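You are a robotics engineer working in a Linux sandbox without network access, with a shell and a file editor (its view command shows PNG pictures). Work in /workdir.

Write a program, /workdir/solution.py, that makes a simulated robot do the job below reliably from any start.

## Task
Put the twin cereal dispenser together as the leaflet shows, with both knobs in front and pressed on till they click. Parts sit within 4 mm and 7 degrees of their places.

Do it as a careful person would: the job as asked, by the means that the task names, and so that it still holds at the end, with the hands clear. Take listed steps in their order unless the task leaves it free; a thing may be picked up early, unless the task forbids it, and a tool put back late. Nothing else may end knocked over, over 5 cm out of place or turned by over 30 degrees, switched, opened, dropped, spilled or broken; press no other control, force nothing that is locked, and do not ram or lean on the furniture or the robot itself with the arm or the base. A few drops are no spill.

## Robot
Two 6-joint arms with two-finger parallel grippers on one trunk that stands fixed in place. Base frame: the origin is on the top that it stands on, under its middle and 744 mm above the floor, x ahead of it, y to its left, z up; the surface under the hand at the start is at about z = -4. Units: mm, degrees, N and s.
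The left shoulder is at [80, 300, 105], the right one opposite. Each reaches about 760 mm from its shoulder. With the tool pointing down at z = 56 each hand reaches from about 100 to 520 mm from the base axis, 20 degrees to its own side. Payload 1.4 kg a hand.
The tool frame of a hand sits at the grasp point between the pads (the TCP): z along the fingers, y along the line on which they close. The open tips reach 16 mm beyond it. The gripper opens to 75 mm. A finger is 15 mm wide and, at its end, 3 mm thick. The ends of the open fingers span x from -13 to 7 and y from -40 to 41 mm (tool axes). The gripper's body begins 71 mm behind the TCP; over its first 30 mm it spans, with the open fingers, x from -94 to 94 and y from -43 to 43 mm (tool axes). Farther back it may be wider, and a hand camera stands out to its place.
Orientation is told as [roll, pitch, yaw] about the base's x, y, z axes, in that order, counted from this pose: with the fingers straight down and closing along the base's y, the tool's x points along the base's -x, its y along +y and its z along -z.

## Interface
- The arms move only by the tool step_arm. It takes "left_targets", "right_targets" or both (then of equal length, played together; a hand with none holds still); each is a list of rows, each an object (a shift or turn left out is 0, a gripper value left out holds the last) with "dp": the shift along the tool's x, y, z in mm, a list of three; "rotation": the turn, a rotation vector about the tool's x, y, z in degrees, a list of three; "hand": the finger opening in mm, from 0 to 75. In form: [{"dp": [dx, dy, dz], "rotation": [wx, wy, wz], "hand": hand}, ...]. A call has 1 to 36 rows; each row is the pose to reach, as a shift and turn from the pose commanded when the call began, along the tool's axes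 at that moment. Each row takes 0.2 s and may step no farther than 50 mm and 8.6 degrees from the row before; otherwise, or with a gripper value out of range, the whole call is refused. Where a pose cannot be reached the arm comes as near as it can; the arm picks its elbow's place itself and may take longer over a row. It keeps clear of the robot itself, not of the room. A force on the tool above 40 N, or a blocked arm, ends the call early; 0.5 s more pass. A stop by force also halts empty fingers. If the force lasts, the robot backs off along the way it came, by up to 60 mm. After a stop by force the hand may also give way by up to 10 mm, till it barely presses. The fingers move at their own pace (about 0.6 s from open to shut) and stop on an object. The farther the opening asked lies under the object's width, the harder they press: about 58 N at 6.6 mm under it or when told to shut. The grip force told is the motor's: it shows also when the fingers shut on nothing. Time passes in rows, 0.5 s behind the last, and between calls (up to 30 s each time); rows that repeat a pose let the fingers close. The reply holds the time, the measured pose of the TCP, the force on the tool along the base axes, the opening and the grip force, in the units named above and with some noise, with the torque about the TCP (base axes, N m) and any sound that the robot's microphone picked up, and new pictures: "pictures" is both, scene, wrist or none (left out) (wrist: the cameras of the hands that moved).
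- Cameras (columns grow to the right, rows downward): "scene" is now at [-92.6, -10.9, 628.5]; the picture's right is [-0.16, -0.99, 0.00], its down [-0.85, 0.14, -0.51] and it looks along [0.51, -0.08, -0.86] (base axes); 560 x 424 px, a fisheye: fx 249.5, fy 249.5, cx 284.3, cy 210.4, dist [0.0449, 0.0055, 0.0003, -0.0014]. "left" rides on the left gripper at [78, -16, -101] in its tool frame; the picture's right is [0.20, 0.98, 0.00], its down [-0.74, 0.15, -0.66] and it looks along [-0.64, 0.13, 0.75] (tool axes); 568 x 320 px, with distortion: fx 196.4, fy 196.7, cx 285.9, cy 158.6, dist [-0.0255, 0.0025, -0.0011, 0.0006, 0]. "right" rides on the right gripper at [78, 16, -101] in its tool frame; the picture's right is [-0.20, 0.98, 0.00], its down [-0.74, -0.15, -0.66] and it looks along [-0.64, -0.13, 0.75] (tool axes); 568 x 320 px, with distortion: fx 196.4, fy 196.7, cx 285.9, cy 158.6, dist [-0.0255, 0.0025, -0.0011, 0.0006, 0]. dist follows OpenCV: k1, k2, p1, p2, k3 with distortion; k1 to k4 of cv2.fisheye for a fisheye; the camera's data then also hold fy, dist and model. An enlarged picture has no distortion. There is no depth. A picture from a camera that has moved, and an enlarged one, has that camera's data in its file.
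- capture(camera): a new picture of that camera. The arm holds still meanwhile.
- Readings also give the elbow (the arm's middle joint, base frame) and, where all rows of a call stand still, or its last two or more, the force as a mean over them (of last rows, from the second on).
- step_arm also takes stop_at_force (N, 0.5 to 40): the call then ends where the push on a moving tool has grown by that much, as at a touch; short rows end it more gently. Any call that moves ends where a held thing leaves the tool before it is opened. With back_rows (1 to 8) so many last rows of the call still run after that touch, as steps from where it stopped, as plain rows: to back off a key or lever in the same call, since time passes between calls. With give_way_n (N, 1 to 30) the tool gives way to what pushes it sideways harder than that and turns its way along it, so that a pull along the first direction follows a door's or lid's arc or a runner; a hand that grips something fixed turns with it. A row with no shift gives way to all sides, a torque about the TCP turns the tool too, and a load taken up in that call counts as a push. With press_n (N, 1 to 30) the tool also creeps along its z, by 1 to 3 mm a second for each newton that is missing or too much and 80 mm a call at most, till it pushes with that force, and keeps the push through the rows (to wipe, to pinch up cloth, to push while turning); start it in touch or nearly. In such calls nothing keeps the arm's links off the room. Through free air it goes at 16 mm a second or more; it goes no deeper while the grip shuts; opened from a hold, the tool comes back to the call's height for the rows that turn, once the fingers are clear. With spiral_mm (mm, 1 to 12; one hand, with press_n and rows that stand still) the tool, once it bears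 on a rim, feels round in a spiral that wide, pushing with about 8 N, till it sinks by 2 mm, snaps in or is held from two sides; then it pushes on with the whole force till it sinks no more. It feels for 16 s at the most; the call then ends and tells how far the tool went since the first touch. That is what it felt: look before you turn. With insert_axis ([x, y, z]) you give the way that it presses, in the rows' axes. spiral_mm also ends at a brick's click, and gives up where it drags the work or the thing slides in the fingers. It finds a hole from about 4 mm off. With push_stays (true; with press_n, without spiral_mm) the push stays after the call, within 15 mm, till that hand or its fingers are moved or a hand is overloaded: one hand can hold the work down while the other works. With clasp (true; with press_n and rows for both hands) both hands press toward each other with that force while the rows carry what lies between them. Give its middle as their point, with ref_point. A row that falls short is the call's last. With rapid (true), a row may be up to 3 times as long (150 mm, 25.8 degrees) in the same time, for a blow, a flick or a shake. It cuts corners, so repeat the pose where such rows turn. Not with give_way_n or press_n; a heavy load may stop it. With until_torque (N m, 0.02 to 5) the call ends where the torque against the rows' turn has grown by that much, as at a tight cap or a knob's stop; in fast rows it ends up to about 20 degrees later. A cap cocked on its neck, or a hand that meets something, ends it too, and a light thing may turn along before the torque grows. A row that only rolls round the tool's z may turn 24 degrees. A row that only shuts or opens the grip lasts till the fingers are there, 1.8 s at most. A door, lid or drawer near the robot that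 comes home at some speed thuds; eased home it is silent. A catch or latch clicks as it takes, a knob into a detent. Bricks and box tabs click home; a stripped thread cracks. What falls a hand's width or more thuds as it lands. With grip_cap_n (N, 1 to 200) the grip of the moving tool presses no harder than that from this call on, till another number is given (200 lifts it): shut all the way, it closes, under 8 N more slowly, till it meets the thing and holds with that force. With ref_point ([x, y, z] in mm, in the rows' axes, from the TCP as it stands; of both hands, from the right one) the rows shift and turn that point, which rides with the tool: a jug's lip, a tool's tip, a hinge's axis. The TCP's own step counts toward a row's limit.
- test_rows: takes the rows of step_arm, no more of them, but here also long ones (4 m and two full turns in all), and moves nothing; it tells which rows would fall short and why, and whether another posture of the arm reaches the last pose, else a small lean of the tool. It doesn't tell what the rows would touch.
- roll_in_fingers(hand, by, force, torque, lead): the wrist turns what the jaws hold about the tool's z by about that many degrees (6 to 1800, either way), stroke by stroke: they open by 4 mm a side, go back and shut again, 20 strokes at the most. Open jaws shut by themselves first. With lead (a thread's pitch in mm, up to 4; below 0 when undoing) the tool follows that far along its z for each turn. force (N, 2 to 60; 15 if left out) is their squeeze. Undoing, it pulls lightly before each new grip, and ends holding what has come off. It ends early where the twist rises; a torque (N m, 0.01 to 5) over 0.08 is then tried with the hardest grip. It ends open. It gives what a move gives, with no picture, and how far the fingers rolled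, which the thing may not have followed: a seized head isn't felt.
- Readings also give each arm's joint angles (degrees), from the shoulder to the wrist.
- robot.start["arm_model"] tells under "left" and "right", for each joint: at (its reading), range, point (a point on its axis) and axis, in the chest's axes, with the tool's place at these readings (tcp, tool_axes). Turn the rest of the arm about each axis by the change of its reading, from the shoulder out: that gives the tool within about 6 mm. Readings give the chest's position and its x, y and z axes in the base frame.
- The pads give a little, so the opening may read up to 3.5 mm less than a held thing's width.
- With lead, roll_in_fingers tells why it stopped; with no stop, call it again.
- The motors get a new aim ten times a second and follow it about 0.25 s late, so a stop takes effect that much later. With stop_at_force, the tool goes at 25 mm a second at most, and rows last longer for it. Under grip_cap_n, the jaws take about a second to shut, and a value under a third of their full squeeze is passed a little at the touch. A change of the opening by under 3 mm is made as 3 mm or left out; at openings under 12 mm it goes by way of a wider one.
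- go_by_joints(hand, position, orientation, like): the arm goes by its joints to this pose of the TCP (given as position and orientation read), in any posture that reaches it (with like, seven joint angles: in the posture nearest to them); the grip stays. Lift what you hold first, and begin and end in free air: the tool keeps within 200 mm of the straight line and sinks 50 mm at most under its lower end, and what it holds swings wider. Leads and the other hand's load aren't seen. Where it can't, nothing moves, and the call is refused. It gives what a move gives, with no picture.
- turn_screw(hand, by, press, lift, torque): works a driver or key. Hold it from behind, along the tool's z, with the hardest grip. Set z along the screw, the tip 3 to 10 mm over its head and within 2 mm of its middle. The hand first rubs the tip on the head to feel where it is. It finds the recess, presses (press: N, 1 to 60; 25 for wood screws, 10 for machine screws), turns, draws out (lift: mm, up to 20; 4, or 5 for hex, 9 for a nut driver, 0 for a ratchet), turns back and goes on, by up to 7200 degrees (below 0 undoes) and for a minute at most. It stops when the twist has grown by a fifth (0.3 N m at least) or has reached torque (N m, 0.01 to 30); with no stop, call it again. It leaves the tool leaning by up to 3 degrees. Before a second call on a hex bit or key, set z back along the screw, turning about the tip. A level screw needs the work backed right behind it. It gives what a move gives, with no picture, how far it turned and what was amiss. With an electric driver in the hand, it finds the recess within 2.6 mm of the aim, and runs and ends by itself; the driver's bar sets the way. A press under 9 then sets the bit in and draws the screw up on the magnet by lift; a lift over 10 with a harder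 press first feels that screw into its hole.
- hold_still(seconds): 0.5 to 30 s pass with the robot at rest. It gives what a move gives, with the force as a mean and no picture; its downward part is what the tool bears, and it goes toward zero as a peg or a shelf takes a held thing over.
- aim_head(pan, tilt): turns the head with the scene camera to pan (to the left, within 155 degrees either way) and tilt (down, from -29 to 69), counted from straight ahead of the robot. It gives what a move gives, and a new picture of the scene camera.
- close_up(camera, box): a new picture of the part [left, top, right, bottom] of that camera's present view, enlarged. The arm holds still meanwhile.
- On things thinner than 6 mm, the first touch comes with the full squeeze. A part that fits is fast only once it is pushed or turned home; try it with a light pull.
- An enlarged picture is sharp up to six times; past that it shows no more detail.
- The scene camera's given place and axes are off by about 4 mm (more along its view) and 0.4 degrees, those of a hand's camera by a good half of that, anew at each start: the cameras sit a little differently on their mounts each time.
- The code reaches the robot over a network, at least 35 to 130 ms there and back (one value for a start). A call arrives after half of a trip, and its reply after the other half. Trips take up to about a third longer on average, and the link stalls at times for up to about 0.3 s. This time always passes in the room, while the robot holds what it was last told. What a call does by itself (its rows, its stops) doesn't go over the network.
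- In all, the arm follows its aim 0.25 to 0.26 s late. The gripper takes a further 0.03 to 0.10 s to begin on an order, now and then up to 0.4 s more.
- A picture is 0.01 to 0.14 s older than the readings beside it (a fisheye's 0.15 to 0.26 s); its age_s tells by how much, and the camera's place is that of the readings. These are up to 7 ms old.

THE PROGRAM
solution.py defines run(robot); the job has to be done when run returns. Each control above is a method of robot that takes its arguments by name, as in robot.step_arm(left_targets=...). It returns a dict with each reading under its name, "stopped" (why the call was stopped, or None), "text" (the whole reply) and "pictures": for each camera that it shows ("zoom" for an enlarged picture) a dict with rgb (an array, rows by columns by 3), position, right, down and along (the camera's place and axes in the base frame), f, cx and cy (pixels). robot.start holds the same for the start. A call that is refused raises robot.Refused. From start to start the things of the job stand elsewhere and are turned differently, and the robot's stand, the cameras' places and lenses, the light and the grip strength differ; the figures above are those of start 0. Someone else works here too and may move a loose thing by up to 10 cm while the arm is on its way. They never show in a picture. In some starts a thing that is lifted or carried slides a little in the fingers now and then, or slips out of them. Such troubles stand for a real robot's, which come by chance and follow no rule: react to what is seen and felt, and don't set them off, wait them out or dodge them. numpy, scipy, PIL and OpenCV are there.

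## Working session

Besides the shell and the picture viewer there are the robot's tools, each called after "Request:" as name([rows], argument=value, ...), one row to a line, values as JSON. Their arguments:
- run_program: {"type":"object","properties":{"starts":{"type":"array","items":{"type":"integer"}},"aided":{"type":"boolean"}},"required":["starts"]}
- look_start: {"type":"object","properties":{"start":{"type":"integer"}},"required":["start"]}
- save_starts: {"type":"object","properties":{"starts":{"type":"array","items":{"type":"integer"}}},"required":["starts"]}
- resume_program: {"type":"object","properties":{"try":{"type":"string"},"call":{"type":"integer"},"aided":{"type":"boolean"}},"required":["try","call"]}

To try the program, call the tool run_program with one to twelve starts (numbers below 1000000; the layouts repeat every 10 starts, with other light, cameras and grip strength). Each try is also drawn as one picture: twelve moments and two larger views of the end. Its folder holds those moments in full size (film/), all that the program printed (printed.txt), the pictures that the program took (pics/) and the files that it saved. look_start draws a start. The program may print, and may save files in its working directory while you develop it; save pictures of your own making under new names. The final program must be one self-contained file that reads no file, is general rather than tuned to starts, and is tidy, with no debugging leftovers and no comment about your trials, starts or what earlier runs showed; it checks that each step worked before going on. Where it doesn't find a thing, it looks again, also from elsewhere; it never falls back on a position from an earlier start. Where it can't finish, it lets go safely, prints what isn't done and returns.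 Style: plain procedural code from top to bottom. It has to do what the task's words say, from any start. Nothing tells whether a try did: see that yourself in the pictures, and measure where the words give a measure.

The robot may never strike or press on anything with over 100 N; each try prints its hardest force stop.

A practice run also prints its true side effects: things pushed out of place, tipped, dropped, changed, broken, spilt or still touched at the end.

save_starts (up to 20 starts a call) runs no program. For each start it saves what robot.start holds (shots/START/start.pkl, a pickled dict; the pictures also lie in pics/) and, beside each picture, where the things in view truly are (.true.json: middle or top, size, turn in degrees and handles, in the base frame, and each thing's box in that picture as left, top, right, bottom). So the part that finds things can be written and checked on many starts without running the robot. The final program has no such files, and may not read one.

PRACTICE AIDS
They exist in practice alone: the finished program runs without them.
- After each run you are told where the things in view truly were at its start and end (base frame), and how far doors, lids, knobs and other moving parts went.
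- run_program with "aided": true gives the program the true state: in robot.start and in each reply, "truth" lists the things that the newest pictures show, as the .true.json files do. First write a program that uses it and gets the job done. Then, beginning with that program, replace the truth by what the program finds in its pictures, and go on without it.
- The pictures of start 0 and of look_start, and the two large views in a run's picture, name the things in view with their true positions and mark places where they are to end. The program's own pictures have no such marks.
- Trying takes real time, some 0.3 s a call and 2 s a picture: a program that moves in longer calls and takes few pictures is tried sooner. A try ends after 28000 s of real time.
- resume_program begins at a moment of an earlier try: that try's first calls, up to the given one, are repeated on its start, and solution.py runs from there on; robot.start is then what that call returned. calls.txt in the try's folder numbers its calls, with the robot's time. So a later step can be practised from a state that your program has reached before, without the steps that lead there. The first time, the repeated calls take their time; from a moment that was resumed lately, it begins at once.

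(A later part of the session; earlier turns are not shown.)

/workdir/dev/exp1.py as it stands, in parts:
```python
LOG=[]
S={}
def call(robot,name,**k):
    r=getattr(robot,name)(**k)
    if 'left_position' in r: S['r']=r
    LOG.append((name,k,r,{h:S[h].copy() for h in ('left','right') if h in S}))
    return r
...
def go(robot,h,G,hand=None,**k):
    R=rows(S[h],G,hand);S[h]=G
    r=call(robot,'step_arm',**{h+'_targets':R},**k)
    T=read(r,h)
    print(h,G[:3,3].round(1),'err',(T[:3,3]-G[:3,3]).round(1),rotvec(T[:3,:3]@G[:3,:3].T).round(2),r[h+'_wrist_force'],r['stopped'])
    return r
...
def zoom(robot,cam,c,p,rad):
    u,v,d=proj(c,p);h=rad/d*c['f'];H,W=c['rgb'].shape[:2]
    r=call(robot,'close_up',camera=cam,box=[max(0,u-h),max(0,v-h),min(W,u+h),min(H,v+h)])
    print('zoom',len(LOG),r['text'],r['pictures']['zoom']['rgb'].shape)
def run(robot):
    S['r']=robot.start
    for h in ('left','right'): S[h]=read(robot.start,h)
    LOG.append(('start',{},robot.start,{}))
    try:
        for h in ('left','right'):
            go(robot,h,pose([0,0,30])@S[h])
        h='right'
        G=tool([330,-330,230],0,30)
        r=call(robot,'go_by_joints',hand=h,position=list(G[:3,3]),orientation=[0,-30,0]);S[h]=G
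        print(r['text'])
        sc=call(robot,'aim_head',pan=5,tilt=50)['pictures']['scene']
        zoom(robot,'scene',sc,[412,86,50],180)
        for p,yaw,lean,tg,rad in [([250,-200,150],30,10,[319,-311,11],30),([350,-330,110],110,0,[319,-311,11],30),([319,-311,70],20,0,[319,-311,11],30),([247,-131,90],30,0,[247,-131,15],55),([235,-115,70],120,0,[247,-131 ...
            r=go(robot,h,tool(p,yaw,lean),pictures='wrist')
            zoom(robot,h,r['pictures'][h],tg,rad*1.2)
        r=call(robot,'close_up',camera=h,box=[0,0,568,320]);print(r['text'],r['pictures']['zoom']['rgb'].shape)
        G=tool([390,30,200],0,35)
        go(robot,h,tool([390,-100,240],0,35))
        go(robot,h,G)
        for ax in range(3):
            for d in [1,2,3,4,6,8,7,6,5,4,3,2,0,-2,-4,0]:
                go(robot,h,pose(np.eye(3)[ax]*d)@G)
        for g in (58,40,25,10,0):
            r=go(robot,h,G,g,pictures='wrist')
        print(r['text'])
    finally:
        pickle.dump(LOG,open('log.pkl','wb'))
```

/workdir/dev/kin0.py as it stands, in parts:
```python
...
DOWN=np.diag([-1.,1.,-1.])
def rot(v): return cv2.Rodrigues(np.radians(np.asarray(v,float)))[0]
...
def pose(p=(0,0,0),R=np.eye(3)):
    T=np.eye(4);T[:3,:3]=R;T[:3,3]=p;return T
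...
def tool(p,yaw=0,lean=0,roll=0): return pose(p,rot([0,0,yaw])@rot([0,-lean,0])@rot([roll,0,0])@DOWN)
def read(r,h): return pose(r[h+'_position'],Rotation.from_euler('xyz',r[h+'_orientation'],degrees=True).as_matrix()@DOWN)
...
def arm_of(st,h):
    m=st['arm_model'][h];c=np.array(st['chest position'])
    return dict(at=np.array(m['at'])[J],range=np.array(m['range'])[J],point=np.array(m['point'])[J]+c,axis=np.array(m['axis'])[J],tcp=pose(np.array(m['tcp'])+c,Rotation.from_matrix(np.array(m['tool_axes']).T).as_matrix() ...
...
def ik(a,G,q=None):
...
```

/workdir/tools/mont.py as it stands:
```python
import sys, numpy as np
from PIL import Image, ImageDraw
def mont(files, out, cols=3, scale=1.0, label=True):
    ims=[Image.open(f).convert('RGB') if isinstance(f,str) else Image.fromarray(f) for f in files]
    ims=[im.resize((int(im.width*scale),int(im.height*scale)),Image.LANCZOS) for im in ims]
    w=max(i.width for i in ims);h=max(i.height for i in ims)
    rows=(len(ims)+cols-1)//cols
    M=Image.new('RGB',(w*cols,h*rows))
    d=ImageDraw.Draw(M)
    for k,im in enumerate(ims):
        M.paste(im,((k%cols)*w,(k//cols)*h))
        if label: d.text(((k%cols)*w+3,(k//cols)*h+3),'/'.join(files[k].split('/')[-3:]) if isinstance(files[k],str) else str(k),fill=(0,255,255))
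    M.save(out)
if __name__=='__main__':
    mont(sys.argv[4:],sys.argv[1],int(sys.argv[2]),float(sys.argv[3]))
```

View /workdir/v/a.png

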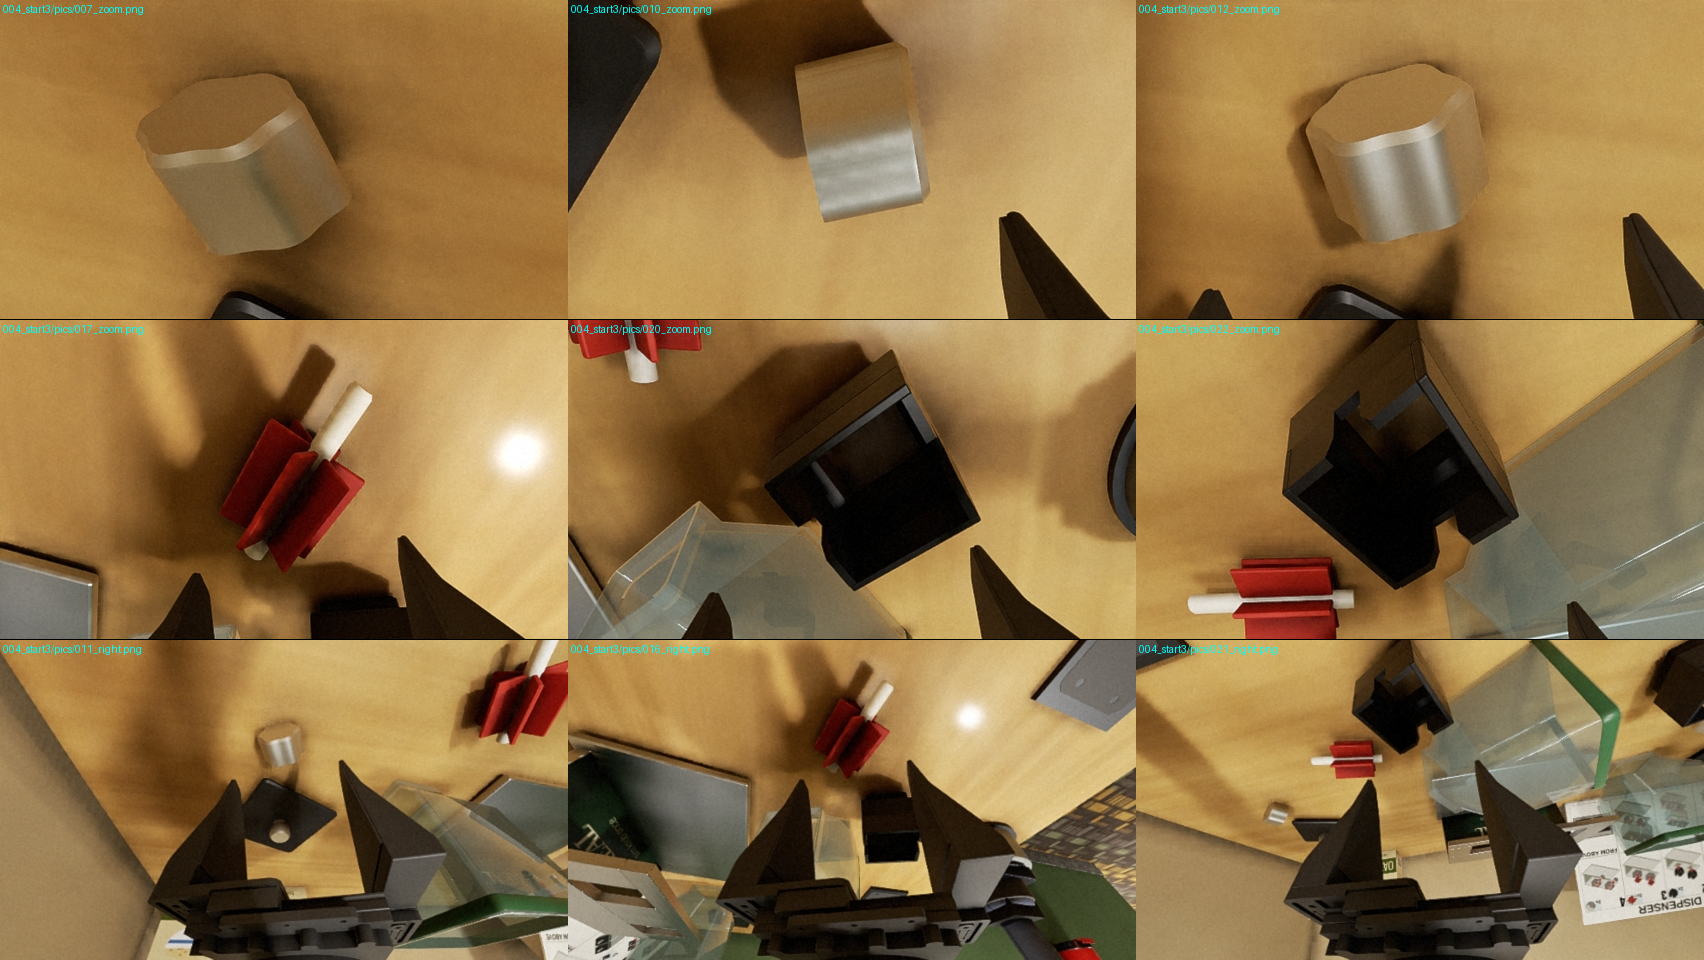

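```bash
cd /workdir && python3 - <<'EOF'
s=open('dev/exp1.py').read()
head=s[:s.index('def run(robot)')]
head=head.replace("    r=call(robot,'close_up',camera=cam,box=[max(0,u-h)","    u=np.clip(u,0,W);v=np.clip(v,0,H);h=abs(h)\n    r=call(robot,'close_up',camera=cam,box=[max(0,u-h)")
open('dev/exphead.py','w').write(head)
open('dev/exp2.py','w').write('''
def joints(robot,h,G):
    r=call(robot,'go_by_joints',hand=h,position=list(G[:3,3]),orientation=list(Rotation.from_matrix(G[:3,:3]@DOWN).as_euler('xyz',degrees=True)));S[h]=G
    return r
def facing(p,mid,axis,zhint):
    d=np.array([-80,0,640.])-p;d/=np.linalg.norm(d)
    z=np.array(zhint,float);z-=d*(z@d);z/=np.linalg.norm(z)
    if axis=='-x': x=-d;y=np.cross(z,x)
    else: y=d;x=np.cross(y,z)
    R=np.c_[x,y,z]
    return pose(p-R@mid,R)
def run(robot):
    S['r']=robot.start
    for h in ('left','right'): S[h]=read(robot.start,h)
    LOG.append(('start',{},robot.start,{}))
    try:
        for h in ('left','right'):
            go(robot,h,tool(S[h][:3,3]+[0,0,110],0,30))
        joints(robot,'left',tool([300,420,260],20,40))
        joints(robot,'right',tool([330,-330,260],0,40))
        sc=call(robot,'aim_head',pan=5,tilt=50)['pictures']['scene']
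        zoom(robot,'scene',sc,[412,86,50],180)
        h='right'
        for ax,zh in (('y',[.3,1,-.1]),('-x',[1,.6,1])):
            p=np.array([330,-110,380.])
            G=facing(p,np.array([0,0,-100]),ax,zh)
            for g in (75,0):
                go(robot,h,G,g);go(robot,h,G,g)
                zoom(robot,'scene',sc,p,170)
        go(robot,h,tool([330,-330,260],0,40),75)
        rng=np.random.default_rng(0)
        for h,s in (('right',1),('left',-1)):
            a=arm_of(robot.start,h);n=0
            while n<16:
                G=tool([rng.uniform(300,430),86+rng.uniform(-110,110)-s*30,rng.uniform(215,330)],s*rng.uniform(-20,80),rng.uniform(20,60),rng.uniform(-15,15))
                q,e=ik(a,G)
                if e>.1 or q[2]<30:continue
                n+=1
                r=go(robot,h,G,pictures='wrist')
                if n%4==0:
                    go(robot,h,pose([0,0,0])@G@pose([0,0,-15],rot([4,4,6])))
                    go(robot,h,G,pictures='wrist')
                    go(robot,h,pose([0,0,0])@G@pose([0,0,15],rot([-4,-4,-6])))
                    go(robot,h,G,pictures='wrist')
            if h=='right':
                G=tool([390,30,200],0,35)
                go(robot,h,G)
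                for ax in range(3):
                    for d in [1,2,3,4,6,8,7,6,5,4,3,2,0,-2,-4,0]:
                        go(robot,h,pose(np.eye(3)[ax]*d)@G)
            G=tool([230,0,150],s*50,10)
            go(robot,h,tool([260,0,230],s*50,30));go(robot,h,G)
            for g in (75,58,40,25,10,0):
                r=go(robot,h,G,g)
                print(r[h+'_finger_gap'])
                call(robot,'close_up',camera=h,box=[170,90,400,220])
            go(robot,h,tool([260,0,230],s*50,30),75)
            go(robot,h,tool([330,-330*s,260],0,40),75)
    finally:
        pickle.dump(LOG,open('log.pkl','wb'))
''')
EOF
cat dev/kin0.py dev/exphead.py dev/exp2.py > solution.py
```

```text
(no output)
```

Request:
run_program(starts=[3], aided=true)

```text
start 3: the program ran to its end; ended at 188 s after 164 calls; force stops 0; side effects: none; picture: runs/005_start3/film.png
truly, at the start (base frame, mm): dispenser stand middle [412.0, 86.0, 51.0], turned -93.0 degrees; dispenser chute middle [219.0, 258.0, 25.0], turned -70.0 degrees; paddle wheel middle [206.0, 374.0, 15.0], turned -62.0 degrees; cereal hopper middle [428.0, 330.0, 69.0], turned -82.0 degrees; hopper lid middle [411.0, 514.0, 11.0], turned -100.0 degrees; dispenser chute middle [185.0, -42.0, 25.0], turned -92.0 degrees; paddle wheel middle [247.0, -131.0, 15.0], turned -61.0 degrees; cereal hopper middle [390.0, -141.0, 69.0], turned -97.0 degrees; hopper lid middle [440.0, -295.0, 11.0], turned -115.0 degrees; dispenser knob middle [315.0, 370.0, 11.0], turned -84.0 degrees; dispenser knob middle [319.0, -311.0, 11.0], turned -67.0 degrees; oatmeal box middle [704.0, -270.0, 79.0], turned -91.0 degrees; oatmeal box middle [702.0, -420.0, 79.0], turned -91.0 degrees; cereal dispenser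 leaflet middle [657.0, 467.0, 127.0], turned -94.0 degrees
truly, at the end (base frame, mm): dispenser stand middle [412.0, 86.0, 51.0], turned -93.0 degrees; dispenser chute middle [219.0, 258.0, 25.0], turned -70.0 degrees; paddle wheel middle [206.0, 374.0, 15.0], turned -62.0 degrees; cereal hopper middle [428.0, 330.0, 69.0], turned -82.0 degrees; hopper lid middle [411.0, 514.0, 11.0], turned -100.0 degrees; dispenser chute middle [185.0, -42.0, 25.0], turned -92.0 degrees; paddle wheel middle [247.0, -131.0, 15.0], turned -61.0 degrees; cereal hopper middle [390.0, -141.0, 69.0], turned -97.0 degrees; hopper lid middle [440.0, -295.0, 11.0], turned -115.0 degrees; dispenser knob middle [315.0, 370.0, 11.0], turned -84.0 degrees; dispenser knob middle [319.0, -311.0, 11.0], turned -67.0 degrees; cereal dispenser leaflet middle [657.0, 467.0, 127.0], turned -94.0 degrees; oatmeal box middle [704.0, -270.0, 79.0], turned -91.0 degrees; oatmeal box middle [702.0, -420.0, 79.0], turned -91.0 degrees
.  186.9 222.2] err [ 2.7 -2.2 -4.4] [-1.01 -0.21  2.87] [0.6, 0.7, 0.8] None
left [396.8 193.4 231. ] err [ 0.  -3.2 -5.3] [-1.46 -0.69  3.07] [-1.0, -0.1, -1.0] None
left [374.2  26.6 260. ] err [10.  -0.1 -0.4] [-1.78 -0.73  2.72] [-2.1, 1.5, -1.3] None
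left [355.1 135.  229.1] err [ 7.1 -7.5 -2.8] [-1.61 -1.    3.29] [-0.3, -1.0, -0.6] None
left [416.6 134.3 219.6] err [ 1.5  0.3 -5.3] [-1.06 -0.35  2.55] [-0.4, 1.3, -1.0] None
left [397.9 102.6 282.7] err [ 5.9 -0.  -3.2] [-1.25 -0.87  2.34] [-0.4, 1.1, -1.1] None
left [386.5 102.9 292.4] err [ 5.3 -2.6 -1.7] [-1.57 -1.22  3.24] [-0.9, 0.5, -0.5] None
left [397.9 102.6 282.7] err [ 5.6 -0.3 -2.5] [-0.9  -0.2   2.58] [0.2, 0.0, -0.6] None
left [409.3 102.3 272.9] err [ 5.  -0.9 -3.6] [-1.05 -0.25  2.57] [-0.1, -0.2, -0.8] None
left [397.9 102.6 282.7] err [ 6.4 -4.1 -7.5] [-1.31 -0.48  3.24] [-1.6, 0.4, -0.6] None
left [324.8 195.8 279.9] err [ 4.3 -6.1 -4.5] [-1.46 -1.01  3.33] [1.0, -0.7, 0.8] None
left [390.5  78.2 235.2] err [ 6.8 -2.2 -3.1] [-1.72 -0.66  3.36] [-2.4, 0.1, -1.2] None
left [402.6 128.5 240.6] err [ 4.5 -3.6 -2.9] [-1.31 -0.94  2.36] [-1.2, 1.4, -2.0] None
left [351.2 224.2 321.2] err [ 2.2 -7.9 -7.5] [-1.44 -0.67  2.06] [1.5, 0.5, 1.9] None
left [341.1 221.9 332. ] err [-1.4 -4.2 -6.8] [-1.43 -1.33  2.98] [0.1, 0.3, -2.3] None
left [351.2 224.2 321.2] err [-0.  -3.  -7.1] [-0.97  0.29  2.72] [0.3, -0.8, 0.8] None
left [361.4 226.6 310.4] err [-0.7 -3.1 -7.3] [-0.91  0.09  2.57] [1.0, -0.3, 1.9] None
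left [351.2 224.2 321.2] err [-0.9 -4.4 -5.6] [-1.46 -0.99  3.18] [0.6, -0.7, 1.0] None
left [260.   0. 230.] err [11.6 -4.7 -4.3] [-0.86 -0.54  3.9 ] [-0.7, 1.9, -2.4] None
left [230.   0. 150.] err [ 13.2 -11.7  -0.1] [-1.57 -1.39  2.9 ] [-0.7, 2.4, -1.7] None
left [230.   0. 150.] err [ 13.1 -11.6  -0.5] [-1.5  -1.32  2.9 ] [-0.4, 2.1, -0.8] None
75.0
left [230.   0. 150.] err [ 13.1 -11.6  -0.5] [-1.5  -1.32  2.9 ] [-0.6, 0.3, -0.5] None
58.0
left [230.   0. 150.] err [ 13.  -11.8  -1.7] [-1.35 -1.19  2.9 ] [0.2, 0.8, 0.7] None
40.0
left [230.   0. 150.] err [ 12.9 -11.9  -1.7] [-1.34 -1.05  2.88] [-0.4, 0.7, 0.0] None
25.0
left [230.   0. 150.] err [ 12.8 -11.9  -1.7] [-1.34 -1.05  2.88] [-0.1, 0.9, -0.3] None
10.0
left [230.   0. 150.] err [ 12.6 -12.   -1.7] [-1.4  -0.98  2.86] [-0.2, 0.0, -0.5] None
0.0
left [260.   0. 230.] err [  9.7 -13.   -7.3] [-0.72  0.51  2.6 ] [-0.3, 0.5, -0.7] None
left [330. 330. 260.] err [ -7.5  -7.1 -10.5] [-1.23  0.15  3.47] [-1.4, -0.3, -1.4] None
```

```bash
cd /workdir && grep -v zoom runs/005_start3/printed.txt | cut -c1-110 | sed -n '1,14p;34,86p;96,104p'; cat > tools/ld.py <<'EOF'
import pickle,sys,glob
sys.path.insert(0,'/workdir/tools')
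from mont import mont
def load(n):
    d=glob.glob(f'/workdir/runs/{int(n):03d}_*')[0]
    return pickle.load(open(d+'/log.pkl','rb'))
EOF
python3 - <<'EOF'
exec(open('tools/ld.py').read());exec(open('dev/kin0.py').read())
L=load(5)
std=set(L[0][2].keys())
for i,(n,k,r,c) in enumerate(L):
    ex=[(a,r[a]) for a in r if a not in std and n!='close_up']
    if ex: print(i,n,ex)
ims=[]
for i,(n,k,r,c) in enumerate(L):
    if n=='close_up' and k['camera']=='scene' and i>7:
        z=r['pictures']['zoom'];T=read(L[i-1][2],'right');im=cv2.resize(z['rgb'],None,fx=1.5,fy=1.5,interpolation=cv2.INTER_CUBIC)
        im=(255*(im/255)**.7).astype(np.uint8)
        def P(p):
            d=T[:3,:3]@p+T[:3,3]-z['position'];return (int(1.5*(z['cx']+z['f']*(d@z['right'])/(d@z['along']))),int(1.5*(z['cy']+z['f']*(d@z['down'])/(d@z['along']))))
        for a in range(-120,121,20):
            for b in range(-260,21,20):
                p=P(np.array([a,0,b]) if len(ims)<2 else np.array([-44,a,b]))
                cv2.circle(im,p,2,(255,0,0) if a==0 or b==0 else (0,255,0) if a%100==0 or b%100==0 else (0,200,255),-1)
        ims.append(im)
mont(ims,'v/a.png',2)
EOF
```

```text
left [244.8 494.9 229.5] err [ 1.5 -0.5 -5.4] [-0.26  0.7   0.25] [0.0, -0.2, -1.0] None
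right [ 396.  -295.3  234.5] err [-0.1  0.1 -3.4] [0.26 0.9  0.25] [1.8, -0.3, 0.8] None
right [352.5 -12.7 374.4] err [ 1.2 -3.8  3.1] [-0.15 -0.58 -0.93] [0.4, -0.7, 1.8] None
right [352.5 -12.7 374.4] err [ 1.  -3.2  2.4] [-0.19 -0.47 -0.82] [0.3, -0.1, 1.0] None
right [352.5 -12.7 374.4] err [ 1.6 -1.9  1.4] [ 0.14 -0.42 -0.31] [-0.3, -0.1, -0.5] None
right [352.5 -12.7 374.4] err [ 1.7 -1.9  1.4] [ 0.12 -0.51 -0.31] [0.0, -0.4, 1.1] None
right [386.4 -68.3 451.3] err [-1.4 -1.4  3.7] [ 0.21 -0.25  0.15] [-0.5, -0.5, 0.7] None
right [386.4 -68.3 451.3] err [-1.4 -1.4  3.7] [ 0.21 -0.25  0.15] [-0.4, -0.4, 0.3] None
right [386.4 -68.3 451.3] err [-1.2 -1.8  3.9] [ 0.27 -0.37  0.1 ] [1.1, 0.2, 0.0] None
right [386.4 -68.3 451.3] err [-1.2 -1.8  3.9] [ 0.27 -0.37  0.1 ] [0.3, 0.3, 0.2] None
right [ 330. -330.  260.] err [-1.3  0.7 -0.8] [ 0.  -0.2  0. ] [-0.1, -0.1, -1.2] None
right [382.8   5.4 219.7] err [ 0.4 -3.9 -0.3] [-0.18  0.41  0.46] [-0.9, -1.6, -1.4] None
right [378.9 106.5 277.5] err [-2.4 -0.9  2.6] [ 0.62 -0.24 -0.27] [-2.2, -2.1, -2.6] None
right [411.5 -46.6 298.9] err [-1.7  2.6  2.4] [ 0.55 -0.2   1.01] [-0.5, -0.2, -1.1] None
right [305.6  32.9 211.3] err [-1.6  0.3 -3. ] [-0.93  0.57 -0.16] [0.0, 0.0, 1.0] None
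right [301.3  26.3 224. ] err [ 0.7 -2.1  1.4] [ 0.58 -0.19  0.  ] [-1.0, -1.1, -1.8] None
right [4.119e+02 4.000e-01 2.312e+02] err [-1.1  4.4 -4.8] [-0.01  1.28  0.23] [0.1, -0.2, 0.2] None
right [323.   31.4 222.2] err [ 2.9 -2.8  1. ] [ 0.06 -0.57 -0.27] [-1.3, -1.7, -1.4] None
right [413.6  49.9 320. ] err [ 0.7  2.5 -5.7] [-0.71  0.93 -0.23] [-0.4, 0.7, -0.5] None
right [309.6 -38.5 314.9] err [ 3.1  4.6 -1.6] [0.23 0.31 0.21] [0.6, 0.8, 1.4] None
right [300.9 -43.1 326.3] err [ 1.6  0.2 -1.1] [ 0.89 -0.59  1.68] [0.1, -0.8, -2.0] None
right [309.6 -38.5 314.9] err [ 0.2  2.8 -3.8] [-0.   -0.33  1.2 ] [0.4, 1.0, 2.2] None
right [318.2 -33.9 303.6] err [-0.2  3.4 -3.7] [-0.33 -0.36  1.49] [1.0, 2.0, 1.1] None
right [309.6 -38.5 314.9] err [ 0.9  0.1 -1.5] [ 0.82 -1.07  1.86] [-0.2, -1.7, -1.7] None
right [390.  30. 200.] err [-3.4  4.3  1.5] [ 0.58 -0.89  2.21] [-0.8, -0.7, -0.3] None
right [391.  30. 200.] err [-2.4  4.2  1.5] [ 0.66 -0.89  2.06] [-1.8, -1.5, -1.5] None
right [392.  30. 200.] err [-2.   4.5  0.8] [ 0.66 -0.89  1.96] [-0.4, -1.4, -0.5] None
right [393.  30. 200.] err [-2.2  5.1  1.2] [ 0.74 -0.99  1.92] [-1.1, -1.8, -1.3] None
right [394.  30. 200.] err [-2.2  4.7  1.4] [ 0.83 -1.09  1.78] [-1.2, -1.1, -0.9] None
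right [396.  30. 200.] err [-1.3  5.   1.2] [ 0.9  -1.09  1.64] [0.3, 0.5, 0.3] None
right [398.  30. 200.] err [-1.1  5.7  1.9] [ 0.9  -1.19  1.54] [-1.4, -2.0, -2.4] None
right [397.  30. 200.] err [-0.1  5.6  2. ] [ 0.9  -1.19  1.54] [0.1, -0.6, -0.3] None
right [396.  30. 200.] err [0.7 5.8 2. ] [ 0.9  -1.19  1.54] [-0.2, -1.7, -0.9] None
right [395.  30. 200.] err [1.1 5.5 1.2] [ 0.82 -1.09  1.58] [-0.5, 0.3, 1.3] None
right [394.  30. 200.] err [2.1 5.5 1.2] [ 0.82 -1.09  1.58] [0.4, 1.1, 0.3] None
right [393.  30. 200.] err [ 1.8  5.4 -1.5] [ 0.42 -0.79  1.69] [0.7, 1.3, 0.5] None
right [392.  30. 200.] err [ 1.1  4.2 -5.8] [-0.16 -0.3   1.68] [1.3, 1.9, 0.1] None
right [390.  30. 200.] err [ 2.   3.8 -6.9] [-0.33 -0.11  1.67] [1.6, 1.2, 0.8] None
right [388.  30. 200.] err [ 2.5  2.7 -7.3] [-0.33 -0.01  1.57] [1.8, 2.5, 1.5] None
right [386.  30. 200.] err [ 2.5  3.5 -6.8] [-0.25 -0.    1.73] [1.3, 0.5, 1.5] None
right [390.  30. 200.] err [ 0.   3.  -6.3] [-0.25 -0.    1.53] [-0.3, -0.6, -0.7] None
right [390.  31. 200.] err [ 0.1  3.1 -4.4] [ 0.08 -0.2   1.56] [-1.0, -1.0, -1.2] None
right [390.  32. 200.] err [ 0.9  3.3 -1.4] [ 0.5  -0.59  1.55] [-0.2, -0.9, -0.9] None
right [390.  33. 200.] err [1.5 3.4 1.1] [ 0.82 -0.89  1.58] [0.0, -0.8, -0.2] None
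right [390.  34. 200.] err [1.3 2.5 1.2] [ 0.82 -0.89  1.68] [-0.1, -1.7, -1.3] None
right [390.  36. 200.] err [2.  2.2 1.1] [ 0.9  -0.89  1.64] [-1.9, -2.4, -1.9] None
right [390.  38. 200.] err [2.8 2.3 1.1] [ 0.82 -0.79  1.68] [-1.1, -2.8, -1.7] None
right [390.  37. 200.] err [2.8 3.2 1.2] [ 0.9  -0.79  1.64] [1.0, -0.4, -0.2] None
right [390.  36. 200.] err [2.7 3.9 0.8] [ 0.82 -0.79  1.68] [1.1, 0.6, 0.2] None
right [390.  35. 200.] err [ 1.1  3.1 -5.3] [ 0.  -0.1  1.6] [0.3, 1.7, 0.6] None
right [390.  34. 200.] err [ 1.2  3.9 -5.4] [ 0.  -0.1  1.6] [0.7, 1.0, 0.7] None
right [390.  33. 200.] err [ 1.6  4.2 -6.5] [-0.16 -0.    1.59] [0.9, 1.8, 1.4] None
right [390.  32. 200.] err [ 1.4  4.7 -7. ] [-0.16 -0.    1.59] [1.6, 1.7, 1.3] None
right [390.  30. 200.] err [ 1.1  5.3 -6.9] [-0.16 -0.    1.49] [0.7, 1.9, 0.8] None
right [390.  28. 200.] err [ 1.   5.8 -6.8] [-0.16 -0.1   1.49] [1.0, 1.2, 1.2] None
right [390.  26. 200.] err [ 0.7  6.3 -7.1] [-0.16 -0.1   1.59] [1.1, 0.9, 0.6] None
right [390.  30. 200.] err [ 0.2  3.8 -6.7] [-0.08 -0.2   1.74] [-0.8, -1.2, -0.8] None
right [390.  30. 201.] err [ 1.1  4.3 -5.5] [ 0.17 -0.4   1.62] [-0.5, -1.4, -0.7] None
right [390.  30. 202.] err [ 1.7  4.8 -1.3] [ 0.66 -0.79  1.66] [-1.0, -0.9, -2.1] None
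right [390.  30. 203.] err [ 1.3  4.6 -1.1] [ 0.74 -0.89  1.72] [-1.8, -0.7, -1.7] None
right [390.  30. 204.] err [1.  4.4 0.2] [ 0.82 -0.99  1.68] [-1.1, -2.3, -1.1] None
right [390.  30. 206.] err [ 0.7  4.4 -0.3] [ 0.82 -0.99  1.68] [-0.8, -2.1, -2.7] None
right [390.  30. 208.] err [0.4 3.8 0. ] [ 0.91 -0.99  1.74] [-1.4, -1.9, -1.3] None
right [390.  30. 207.] err [-0.1  4.4  0.6] [ 0.91 -0.99  1.84] [0.2, -0.1, 0.4] None
right [390.  30. 206.] err [0.6 3.9 1.6] [ 0.82 -0.99  1.68] [-1.2, 0.4, -0.3] None
right [390.  30. 205.] err [0.6 3.9 2.7] [ 0.82 -0.99  1.68] [0.2, -0.1, -0.1] None
right [390.  30. 204.] err [0.5 3.  1. ] [ 0.58 -0.79  1.61] [0.3, 0.2, 2.0] None
75.0
right [230.   0. 150.] err [4.2 0.8 1.4] [ 1.16 -1.58  1.3 ] [-0.2, -0.4, 0.2] None
58.0
right [230.   0. 150.] err [ 3.9 -0.1  0.5] [ 0.71 -1.34  1.29] [-0.3, -0.6, 0.0] None
40.0
right [230.   0. 150.] err [3.8 0.  0.5] [ 0.79 -1.41  1.29] [-0.2, -0.5, 0.3] None
25.0
right [230.   0. 150.] err [3.7 0.  0.5] [ 0.85 -1.33  1.21] [-0.3, 0.4, -0.4] None
10.0
1 step_arm [("left joints allow a turn about the tool's z of", [60.0, -180.0])]
2 step_arm [("right joints allow a turn about the tool's z of", [120.0, -120.0])]
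7 step_arm [("right joints allow a turn about the tool's z of", [90.0, -140.0])]
8 step_arm [('left_mean force', [0.18, 0.49, 1.14]), ('right_mean force', [-0.12, -0.27, 0.75]), ("right joints allow a turn about the tool's z of", [90.0, -140.0])]
10 step_arm [('left_mean force', [0.17, 0.56, 1.02]), ('right_mean force', [-0.01, -0.05, 0.27]), ("right joints allow a turn about the tool's z of", [90.0, -140.0])]
11 step_arm [('left_mean force', [0.24, 0.69, 1.04]), ('right_mean force', [-0.07, -0.05, -0.03]), ("right joints allow a turn about the tool's z of", [90.0, -140.0])]
13 step_arm [("right joints allow a turn about the tool's z of", [150.0, -70.0])]
14 step_arm [('left_mean force', [0.16, 0.35, 0.99]), ('right_mean force', [-0.05, 0.05, 0.58]), ("right joints allow a turn about the tool's z of", [150.0, -70.0])]
16 step_arm [('left_mean force', [0.35, 0.65, 0.59]), ('right_mean force', [0.11, -0.07, 0.42]), ("right joints allow a turn about the tool's z of", [150.0, -70.0])]
17 step_arm [('left_mean force', [0.53, 0.69, 1.01]), ('right_mean force', [0.38, 0.1, 0.53]), ("right joints allow a turn about the tool's z of", [150.0, -70.0])]
19 step_arm [("right joints allow a turn about the tool's z of", [130.0, -120.0])]
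20 step_arm [("right joints allow a turn about the tool's z of", [60.0, -180.0])]
21 step_arm [("right joints allow a turn about the tool's z of", [130.0, -100.0])]
22 step_arm [("right joints allow a turn about the tool's z of", [80.0, -150.0])]
23 step_arm [("right joints allow a turn about the tool's z of", [60.0, -180.0])]
24 step_arm [("right joints allow a turn about the tool's z of", [50.0, -30.0])]
25 step_arm [("right joints allow a turn about the tool's z of", [60.0, -180.0])]
26 step_arm [("right joints allow a turn about the tool's z of", [70.0, -170.0])]
27 step_arm [("right joints allow a turn about the tool's z of", [60.0, -180.0])]
28 step_arm [("right joints allow a turn about the tool's z of", [120.0, -110.0])]
29 step_arm [("right joints allow a turn about the tool's z of", [130.0, -110.0])]
30 step_arm [("right joints allow a turn about the tool's z of", [110.0, -120.0])]
31 step_arm [("right joints allow a turn about the tool's z of", [130.0, -100.0])]
32 step_arm [("right joints allow a turn about the tool's z of", [130.0, -110.0])]
33 step_arm [("right joints allow a turn about the tool's z of", [130.0, -100.0])]
34 step_arm [("right joints allow a turn about the tool's z of", [130.0, -100.0])]
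35 step_arm [("right joints allow a turn about the tool's z of", [130.0, -100.0])]
36 step_arm [("right joints allow a turn about the tool's z of", [90.0, -150.0])]
37 step_arm [("right joints allow a turn about the tool's z of", [100.0, -140.0])]
38 step_arm [("right joints allow a turn about the tool's z of", [110.0, -120.0])]
39 step_arm [("right joints allow a turn about the tool's z of", [110.0, -130.0])]
40 step_arm [("right joints allow a turn about the tool's z of", [110.0, -130.0])]
41 step_arm [("right joints allow a turn about the tool's z of", [110.0, -130.0])]
42 step_arm [("right joints allow a turn about the tool's z of", [120.0, -120.0])]
43 step_arm [("right joints allow a turn about the tool's z of", [110.0, -130.0])]
44 step_arm [("right joints allow a turn about the tool's z of", [120.0, -120.0])]
45 step_arm [("right joints allow a turn about the tool's z of", [120.0, -120.0])]
46 step_arm [("right joints allow a turn about the tool's z of", [120.0, -110.0])]
47 step_arm [("right joints allow a turn about the tool's z of", [110.0, -130.0])]
48 step_arm [('right hand out of reach, approached as far as the arm can', 'row 2 (row 2: joint 4 at its end (1 is at the shoulder); short by 4.0 mm and 2.0 degrees)'), ("right joints allow a turn about the tool's z of", [100.0, -140.0])]
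49 step_arm [("right joints allow a turn about the tool's z of", [110.0, -130.0])]
50 step_arm [("right joints allow a turn about the tool's z of", [120.0, -120.0])]
51 step_arm [("right joints allow a turn about the tool's z of", [110.0, -130.0])]
52 step_arm [("right joints allow a turn about the tool's z of", [70.0, -170.0])]
53 step_arm [("right joints allow a turn about the tool's z of", [70.0, -170.0])]
54 step_arm [("right joints allow a turn about the tool's z of", [70.0, -170.0])]
55 step_arm [("right joints allow a turn about the tool's z of", [70.0, -170.0])]
56 step_arm [("right joints allow a turn about the tool's z of", [70.0, -170.0])]
57 step_arm [("right joints allow a turn about the tool's z of", [70.0, -170.0])]
58 step_arm [("right joints allow a turn about the tool's z of", [70.0, -170.0])]
59 step_arm [("right joints allow a turn about the tool's z of", [70.0, -170.0])]
60 step_arm [("right joints allow a turn about the tool's z of", [70.0, -170.0])]
61 step_arm [("right joints allow a turn about the tool's z of", [70.0, -170.0])]
62 step_arm [("right joints allow a turn about the tool's z of", [70.0, -170.0])]
63 step_arm [("right joints allow a turn about the tool's z of", [70.0, -170.0])]
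64 step_arm [("right joints allow a turn about the tool's z of", [70.0, -170.0])]
65 step_arm [("right joints allow a turn about the tool's z of", [70.0, -170.0])]
66 step_arm [("right joints allow a turn about the tool's z of", [70.0, -170.0])]
67 step_arm [("right joints allow a turn about the tool's z of", [70.0, -170.0])]
68 step_arm [("right joints allow a turn about the tool's z of", [70.0, -170.0])]
69 step_arm [("right joints allow a turn about the tool's z of", [70.0, -170.0])]
70 step_arm [("right joints allow a turn about the tool's z of", [70.0, -170.0])]
71 step_arm [("right joints allow a turn about the tool's z of", [70.0, -170.0])]
72 step_arm [("right joints allow a turn about the tool's z of", [70.0, -170.0])]
73 step_arm [("right joints allow a turn about the tool's z of", [70.0, -170.0])]
74 step_arm [("right joints allow a turn about the tool's z of", [70.0, -170.0])]
75 step_arm [("right joints allow a turn about the tool's z of", [70.0, -170.0])]
76 step_arm [("right joints allow a turn about the tool's z of", [70.0, -170.0])]
77 step_arm [("right joints allow a turn about the tool's z of", [70.0, -170.0])]
78 step_arm [("right joints allow a turn about the tool's z of", [70.0, -170.0])]
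79 step_arm [("right joints allow a turn about the tool's z of", [70.0, -170.0])]
80 step_arm [("right joints allow a turn about the tool's z of", [70.0, -170.0])]
81 step_arm [("right joints allow a turn about the tool's z of", [70.0, -170.0])]
82 step_arm [("right joints allow a turn about the tool's z of", [70.0, -170.0])]
83 step_arm [("right joints allow a turn about the tool's z of", [70.0, -170.0])]
84 step_arm [("right joints allow a turn about the tool's z of", [70.0, -170.0])]
85 step_arm [("right joints allow a turn about the tool's z of", [70.0, -170.0])]
86 step_arm [("right joints allow a turn about the tool's z of", [70.0, -170.0])]
87 step_arm [("right joints allow a turn about the tool's z of", [70.0, -170.0])]
88 step_arm [("right joints allow a turn about the tool's z of", [70.0, -170.0])]
89 step_arm [("right joints allow a turn about the tool's z of", [70.0, -170.0])]
90 step_arm [("right joints allow a turn about the tool's z of", [70.0, -170.0])]
91 step_arm [("right joints allow a turn about the tool's z of", [70.0, -170.0])]
92 step_arm [("right joints allow a turn about the tool's z of", [70.0, -170.0])]
93 step_arm [("right joints allow a turn about the tool's z of", [70.0, -170.0])]
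94 step_arm [("right joints allow a turn about the tool's z of", [70.0, -170.0])]
95 step_arm [("right joints allow a turn about the tool's z of", [70.0, -170.0])]
96 step_arm [("right joints allow a turn about the tool's z of", [70.0, -170.0])]
97 step_arm [("right joints allow a turn about the tool's z of", [70.0, -170.0])]
98 step_arm [("right joints allow a turn about the tool's z of", [70.0, -170.0])]
99 step_arm [("right joints allow a turn about the tool's z of", [70.0, -170.0])]
100 step_arm [("right joints allow a turn about the tool's z of", [70.0, -170.0])]
101 step_arm [("right joints allow a turn about the tool's z of", [120.0, -130.0])]
102 step_arm [("right joints allow a turn about the tool's z of", [110.0, -130.0])]
103 step_arm [('left_mean force', [0.41, 0.55, 0.89]), ('right_mean force', [0.59, -0.01, 0.67]), ("right joints allow a turn about the tool's z of", [110.0, -130.0])]
105 step_arm [('left_mean force', [0.26, 0.56, 0.86]), ('right_mean force', [0.19, -0.19, -0.16]), ("right joints allow a turn about the tool's z of", [110.0, -130.0])]
107 step_arm [('left_mean force', [0.08, 0.82, 0.48]), ('right_mean force', [-0.15, -0.64, -0.32]), ("right joints allow a turn about the tool's z of", [110.0, -130.0])]
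109 step_arm [('left_mean force', [0.59, 0.85, 0.82]), ('right_mean force', [-0.06, -0.04, 0.52]), ("right joints allow a turn about the tool's z of", [110.0, -130.0])]
111 step_arm [('left_mean force', [0.12, 0.9, 0.95]), ('right_mean force', [0.48, -0.04, 0.32]), ("right joints allow a turn about the tool's z of", [110.0, -130.0])]
113 step_arm [('left_mean force', [0.08, 0.28, 1.02]), ('right_mean force', [0.09, 0.19, 0.04]), ("right joints allow a turn about the tool's z of", [110.0, -130.0])]
115 step_arm [("right joints allow a turn about the tool's z of", [110.0, -130.0])]
116 step_arm [("right joints allow a turn about the tool's z of", [130.0, -110.0])]
117 step_arm [("left joints allow a turn about the tool's z of", [130.0, -110.0])]
118 step_arm [("left joints allow a turn about the tool's z of", [100.0, -150.0])]
119 step_arm [("left joints allow a turn about the tool's z of", [110.0, -130.0])]
120 step_arm [("left joints allow a turn about the tool's z of", [60.0, -180.0])]
121 step_arm [('left hand out of reach, approached as far as the arm can', 'row 2 (row 2: joint 4 at its end (1 is at the shoulder); short by 7.0 mm and 3.0 degrees)'), ("left joints allow a turn about the tool's z of", [50.0, -10.0])]
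122 step_arm [("left joints allow a turn about the tool's z of", [60.0, -180.0])]
123 step_arm [("left joints allow a turn about the tool's z of", [80.0, -170.0])]
124 step_arm [("left joints allow a turn about the tool's z of", [60.0, -180.0])]
125 step_arm [("left joints allow a turn about the tool's z of", [110.0, -120.0])]
126 step_arm [("left joints allow a turn about the tool's z of", [130.0, -110.0])]
127 step_arm [("left joints allow a turn about the tool's z of", [160.0, -80.0])]
128 step_arm [("left joints allow a turn about the tool's z of", [100.0, -140.0])]
129 step_arm [("left joints allow a turn about the tool's z of", [90.0, -150.0])]
130 step_arm [("left joints allow a turn about the tool's z of", [100.0, -140.0])]
131 step_arm [("left joints allow a turn about the tool's z of", [110.0, -130.0])]
132 step_arm [("left joints allow a turn about the tool's z of", [100.0, -140.0])]
133 step_arm [("left joints allow a turn about the tool's z of", [0.0, -60.0])]
134 step_arm [("left joints allow a turn about the tool's z of", [80.0, -160.0])]
135 step_arm [("left joints allow a turn about the tool's z of", [100.0, -140.0])]
136 step_arm [("left joints allow a turn about the tool's z of", [160.0, -80.0])]
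137 step_arm [("left joints allow a turn about the tool's z of", [150.0, -90.0])]
138 step_arm [("left joints allow a turn about the tool's z of", [160.0, -80.0])]
139 step_arm [("left joints allow a turn about the tool's z of", [160.0, -70.0])]
140 step_arm [("left joints allow a turn about the tool's z of", [160.0, -80.0])]
141 step_arm [("left joints allow a turn about the tool's z of", [110.0, -130.0])]
142 step_arm [("left joints allow a turn about the tool's z of", [110.0, -130.0])]
143 step_arm [("left joints allow a turn about the tool's z of", [120.0, -120.0])]
144 step_arm [("left joints allow a turn about the tool's z of", [150.0, -90.0])]
145 step_arm [("left joints allow a turn about the tool's z of", [150.0, -100.0])]
146 step_arm [("left joints allow a turn about the tool's z of", [150.0, -90.0])]
147 step_arm [("left joints allow a turn about the tool's z of", [160.0, -80.0])]
148 step_arm [("left joints allow a turn about the tool's z of", [160.0, -90.0])]
149 step_arm [("left joints allow a turn about the tool's z of", [130.0, -110.0])]
150 step_arm [("left joints allow a turn about the tool's z of", [130.0, -110.0])]
151 step_arm [('left_mean force', [-0.53, 1.26, -0.79]), ('right_mean force', [-0.46, 0.45, -0.66]), ("left joints allow a turn about the tool's z of", [130.0, -110.0])]
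153 step_arm [('left_mean force', [-0.48, 0.77, 0.03]), ('right_mean force', [-0.43, 0.58, -0.95]), ("left joints allow a turn about the tool's z of", [130.0, -110.0])]
155 step_arm [('left_mean force', [-0.29, 0.51, -0.24]), ('right_mean force', [-0.69, 0.48, -0.53]), ("left joints allow a turn about the tool's z of", [130.0, -110.0])]
157 step_arm [('left_mean force', [0.38, -0.01, -0.04]), ('right_mean force', [-0.27, 0.14, -1.16]), ("left joints allow a turn about the tool's z of", [130.0, -110.0])]
159 step_arm [('left_mean force', [-0.24, 0.17, 0.07]), ('right_mean force', [-0.69, 0.5, -0.72]), ("left joints allow a turn about the tool's z of", [130.0, -110.0])]
161 step_arm [('left_mean force', [-0.01, 0.29, 0.11]), ('right_mean force', [-0.55, 0.57, -0.78]), ("left joints allow a turn about the tool's z of", [130.0, -110.0])]
163 step_arm [("left joints allow a turn about the tool's z of", [130.0, -110.0])]
164 step_arm [("left joints allow a turn about the tool's z of", [120.0, -130.0])]
```

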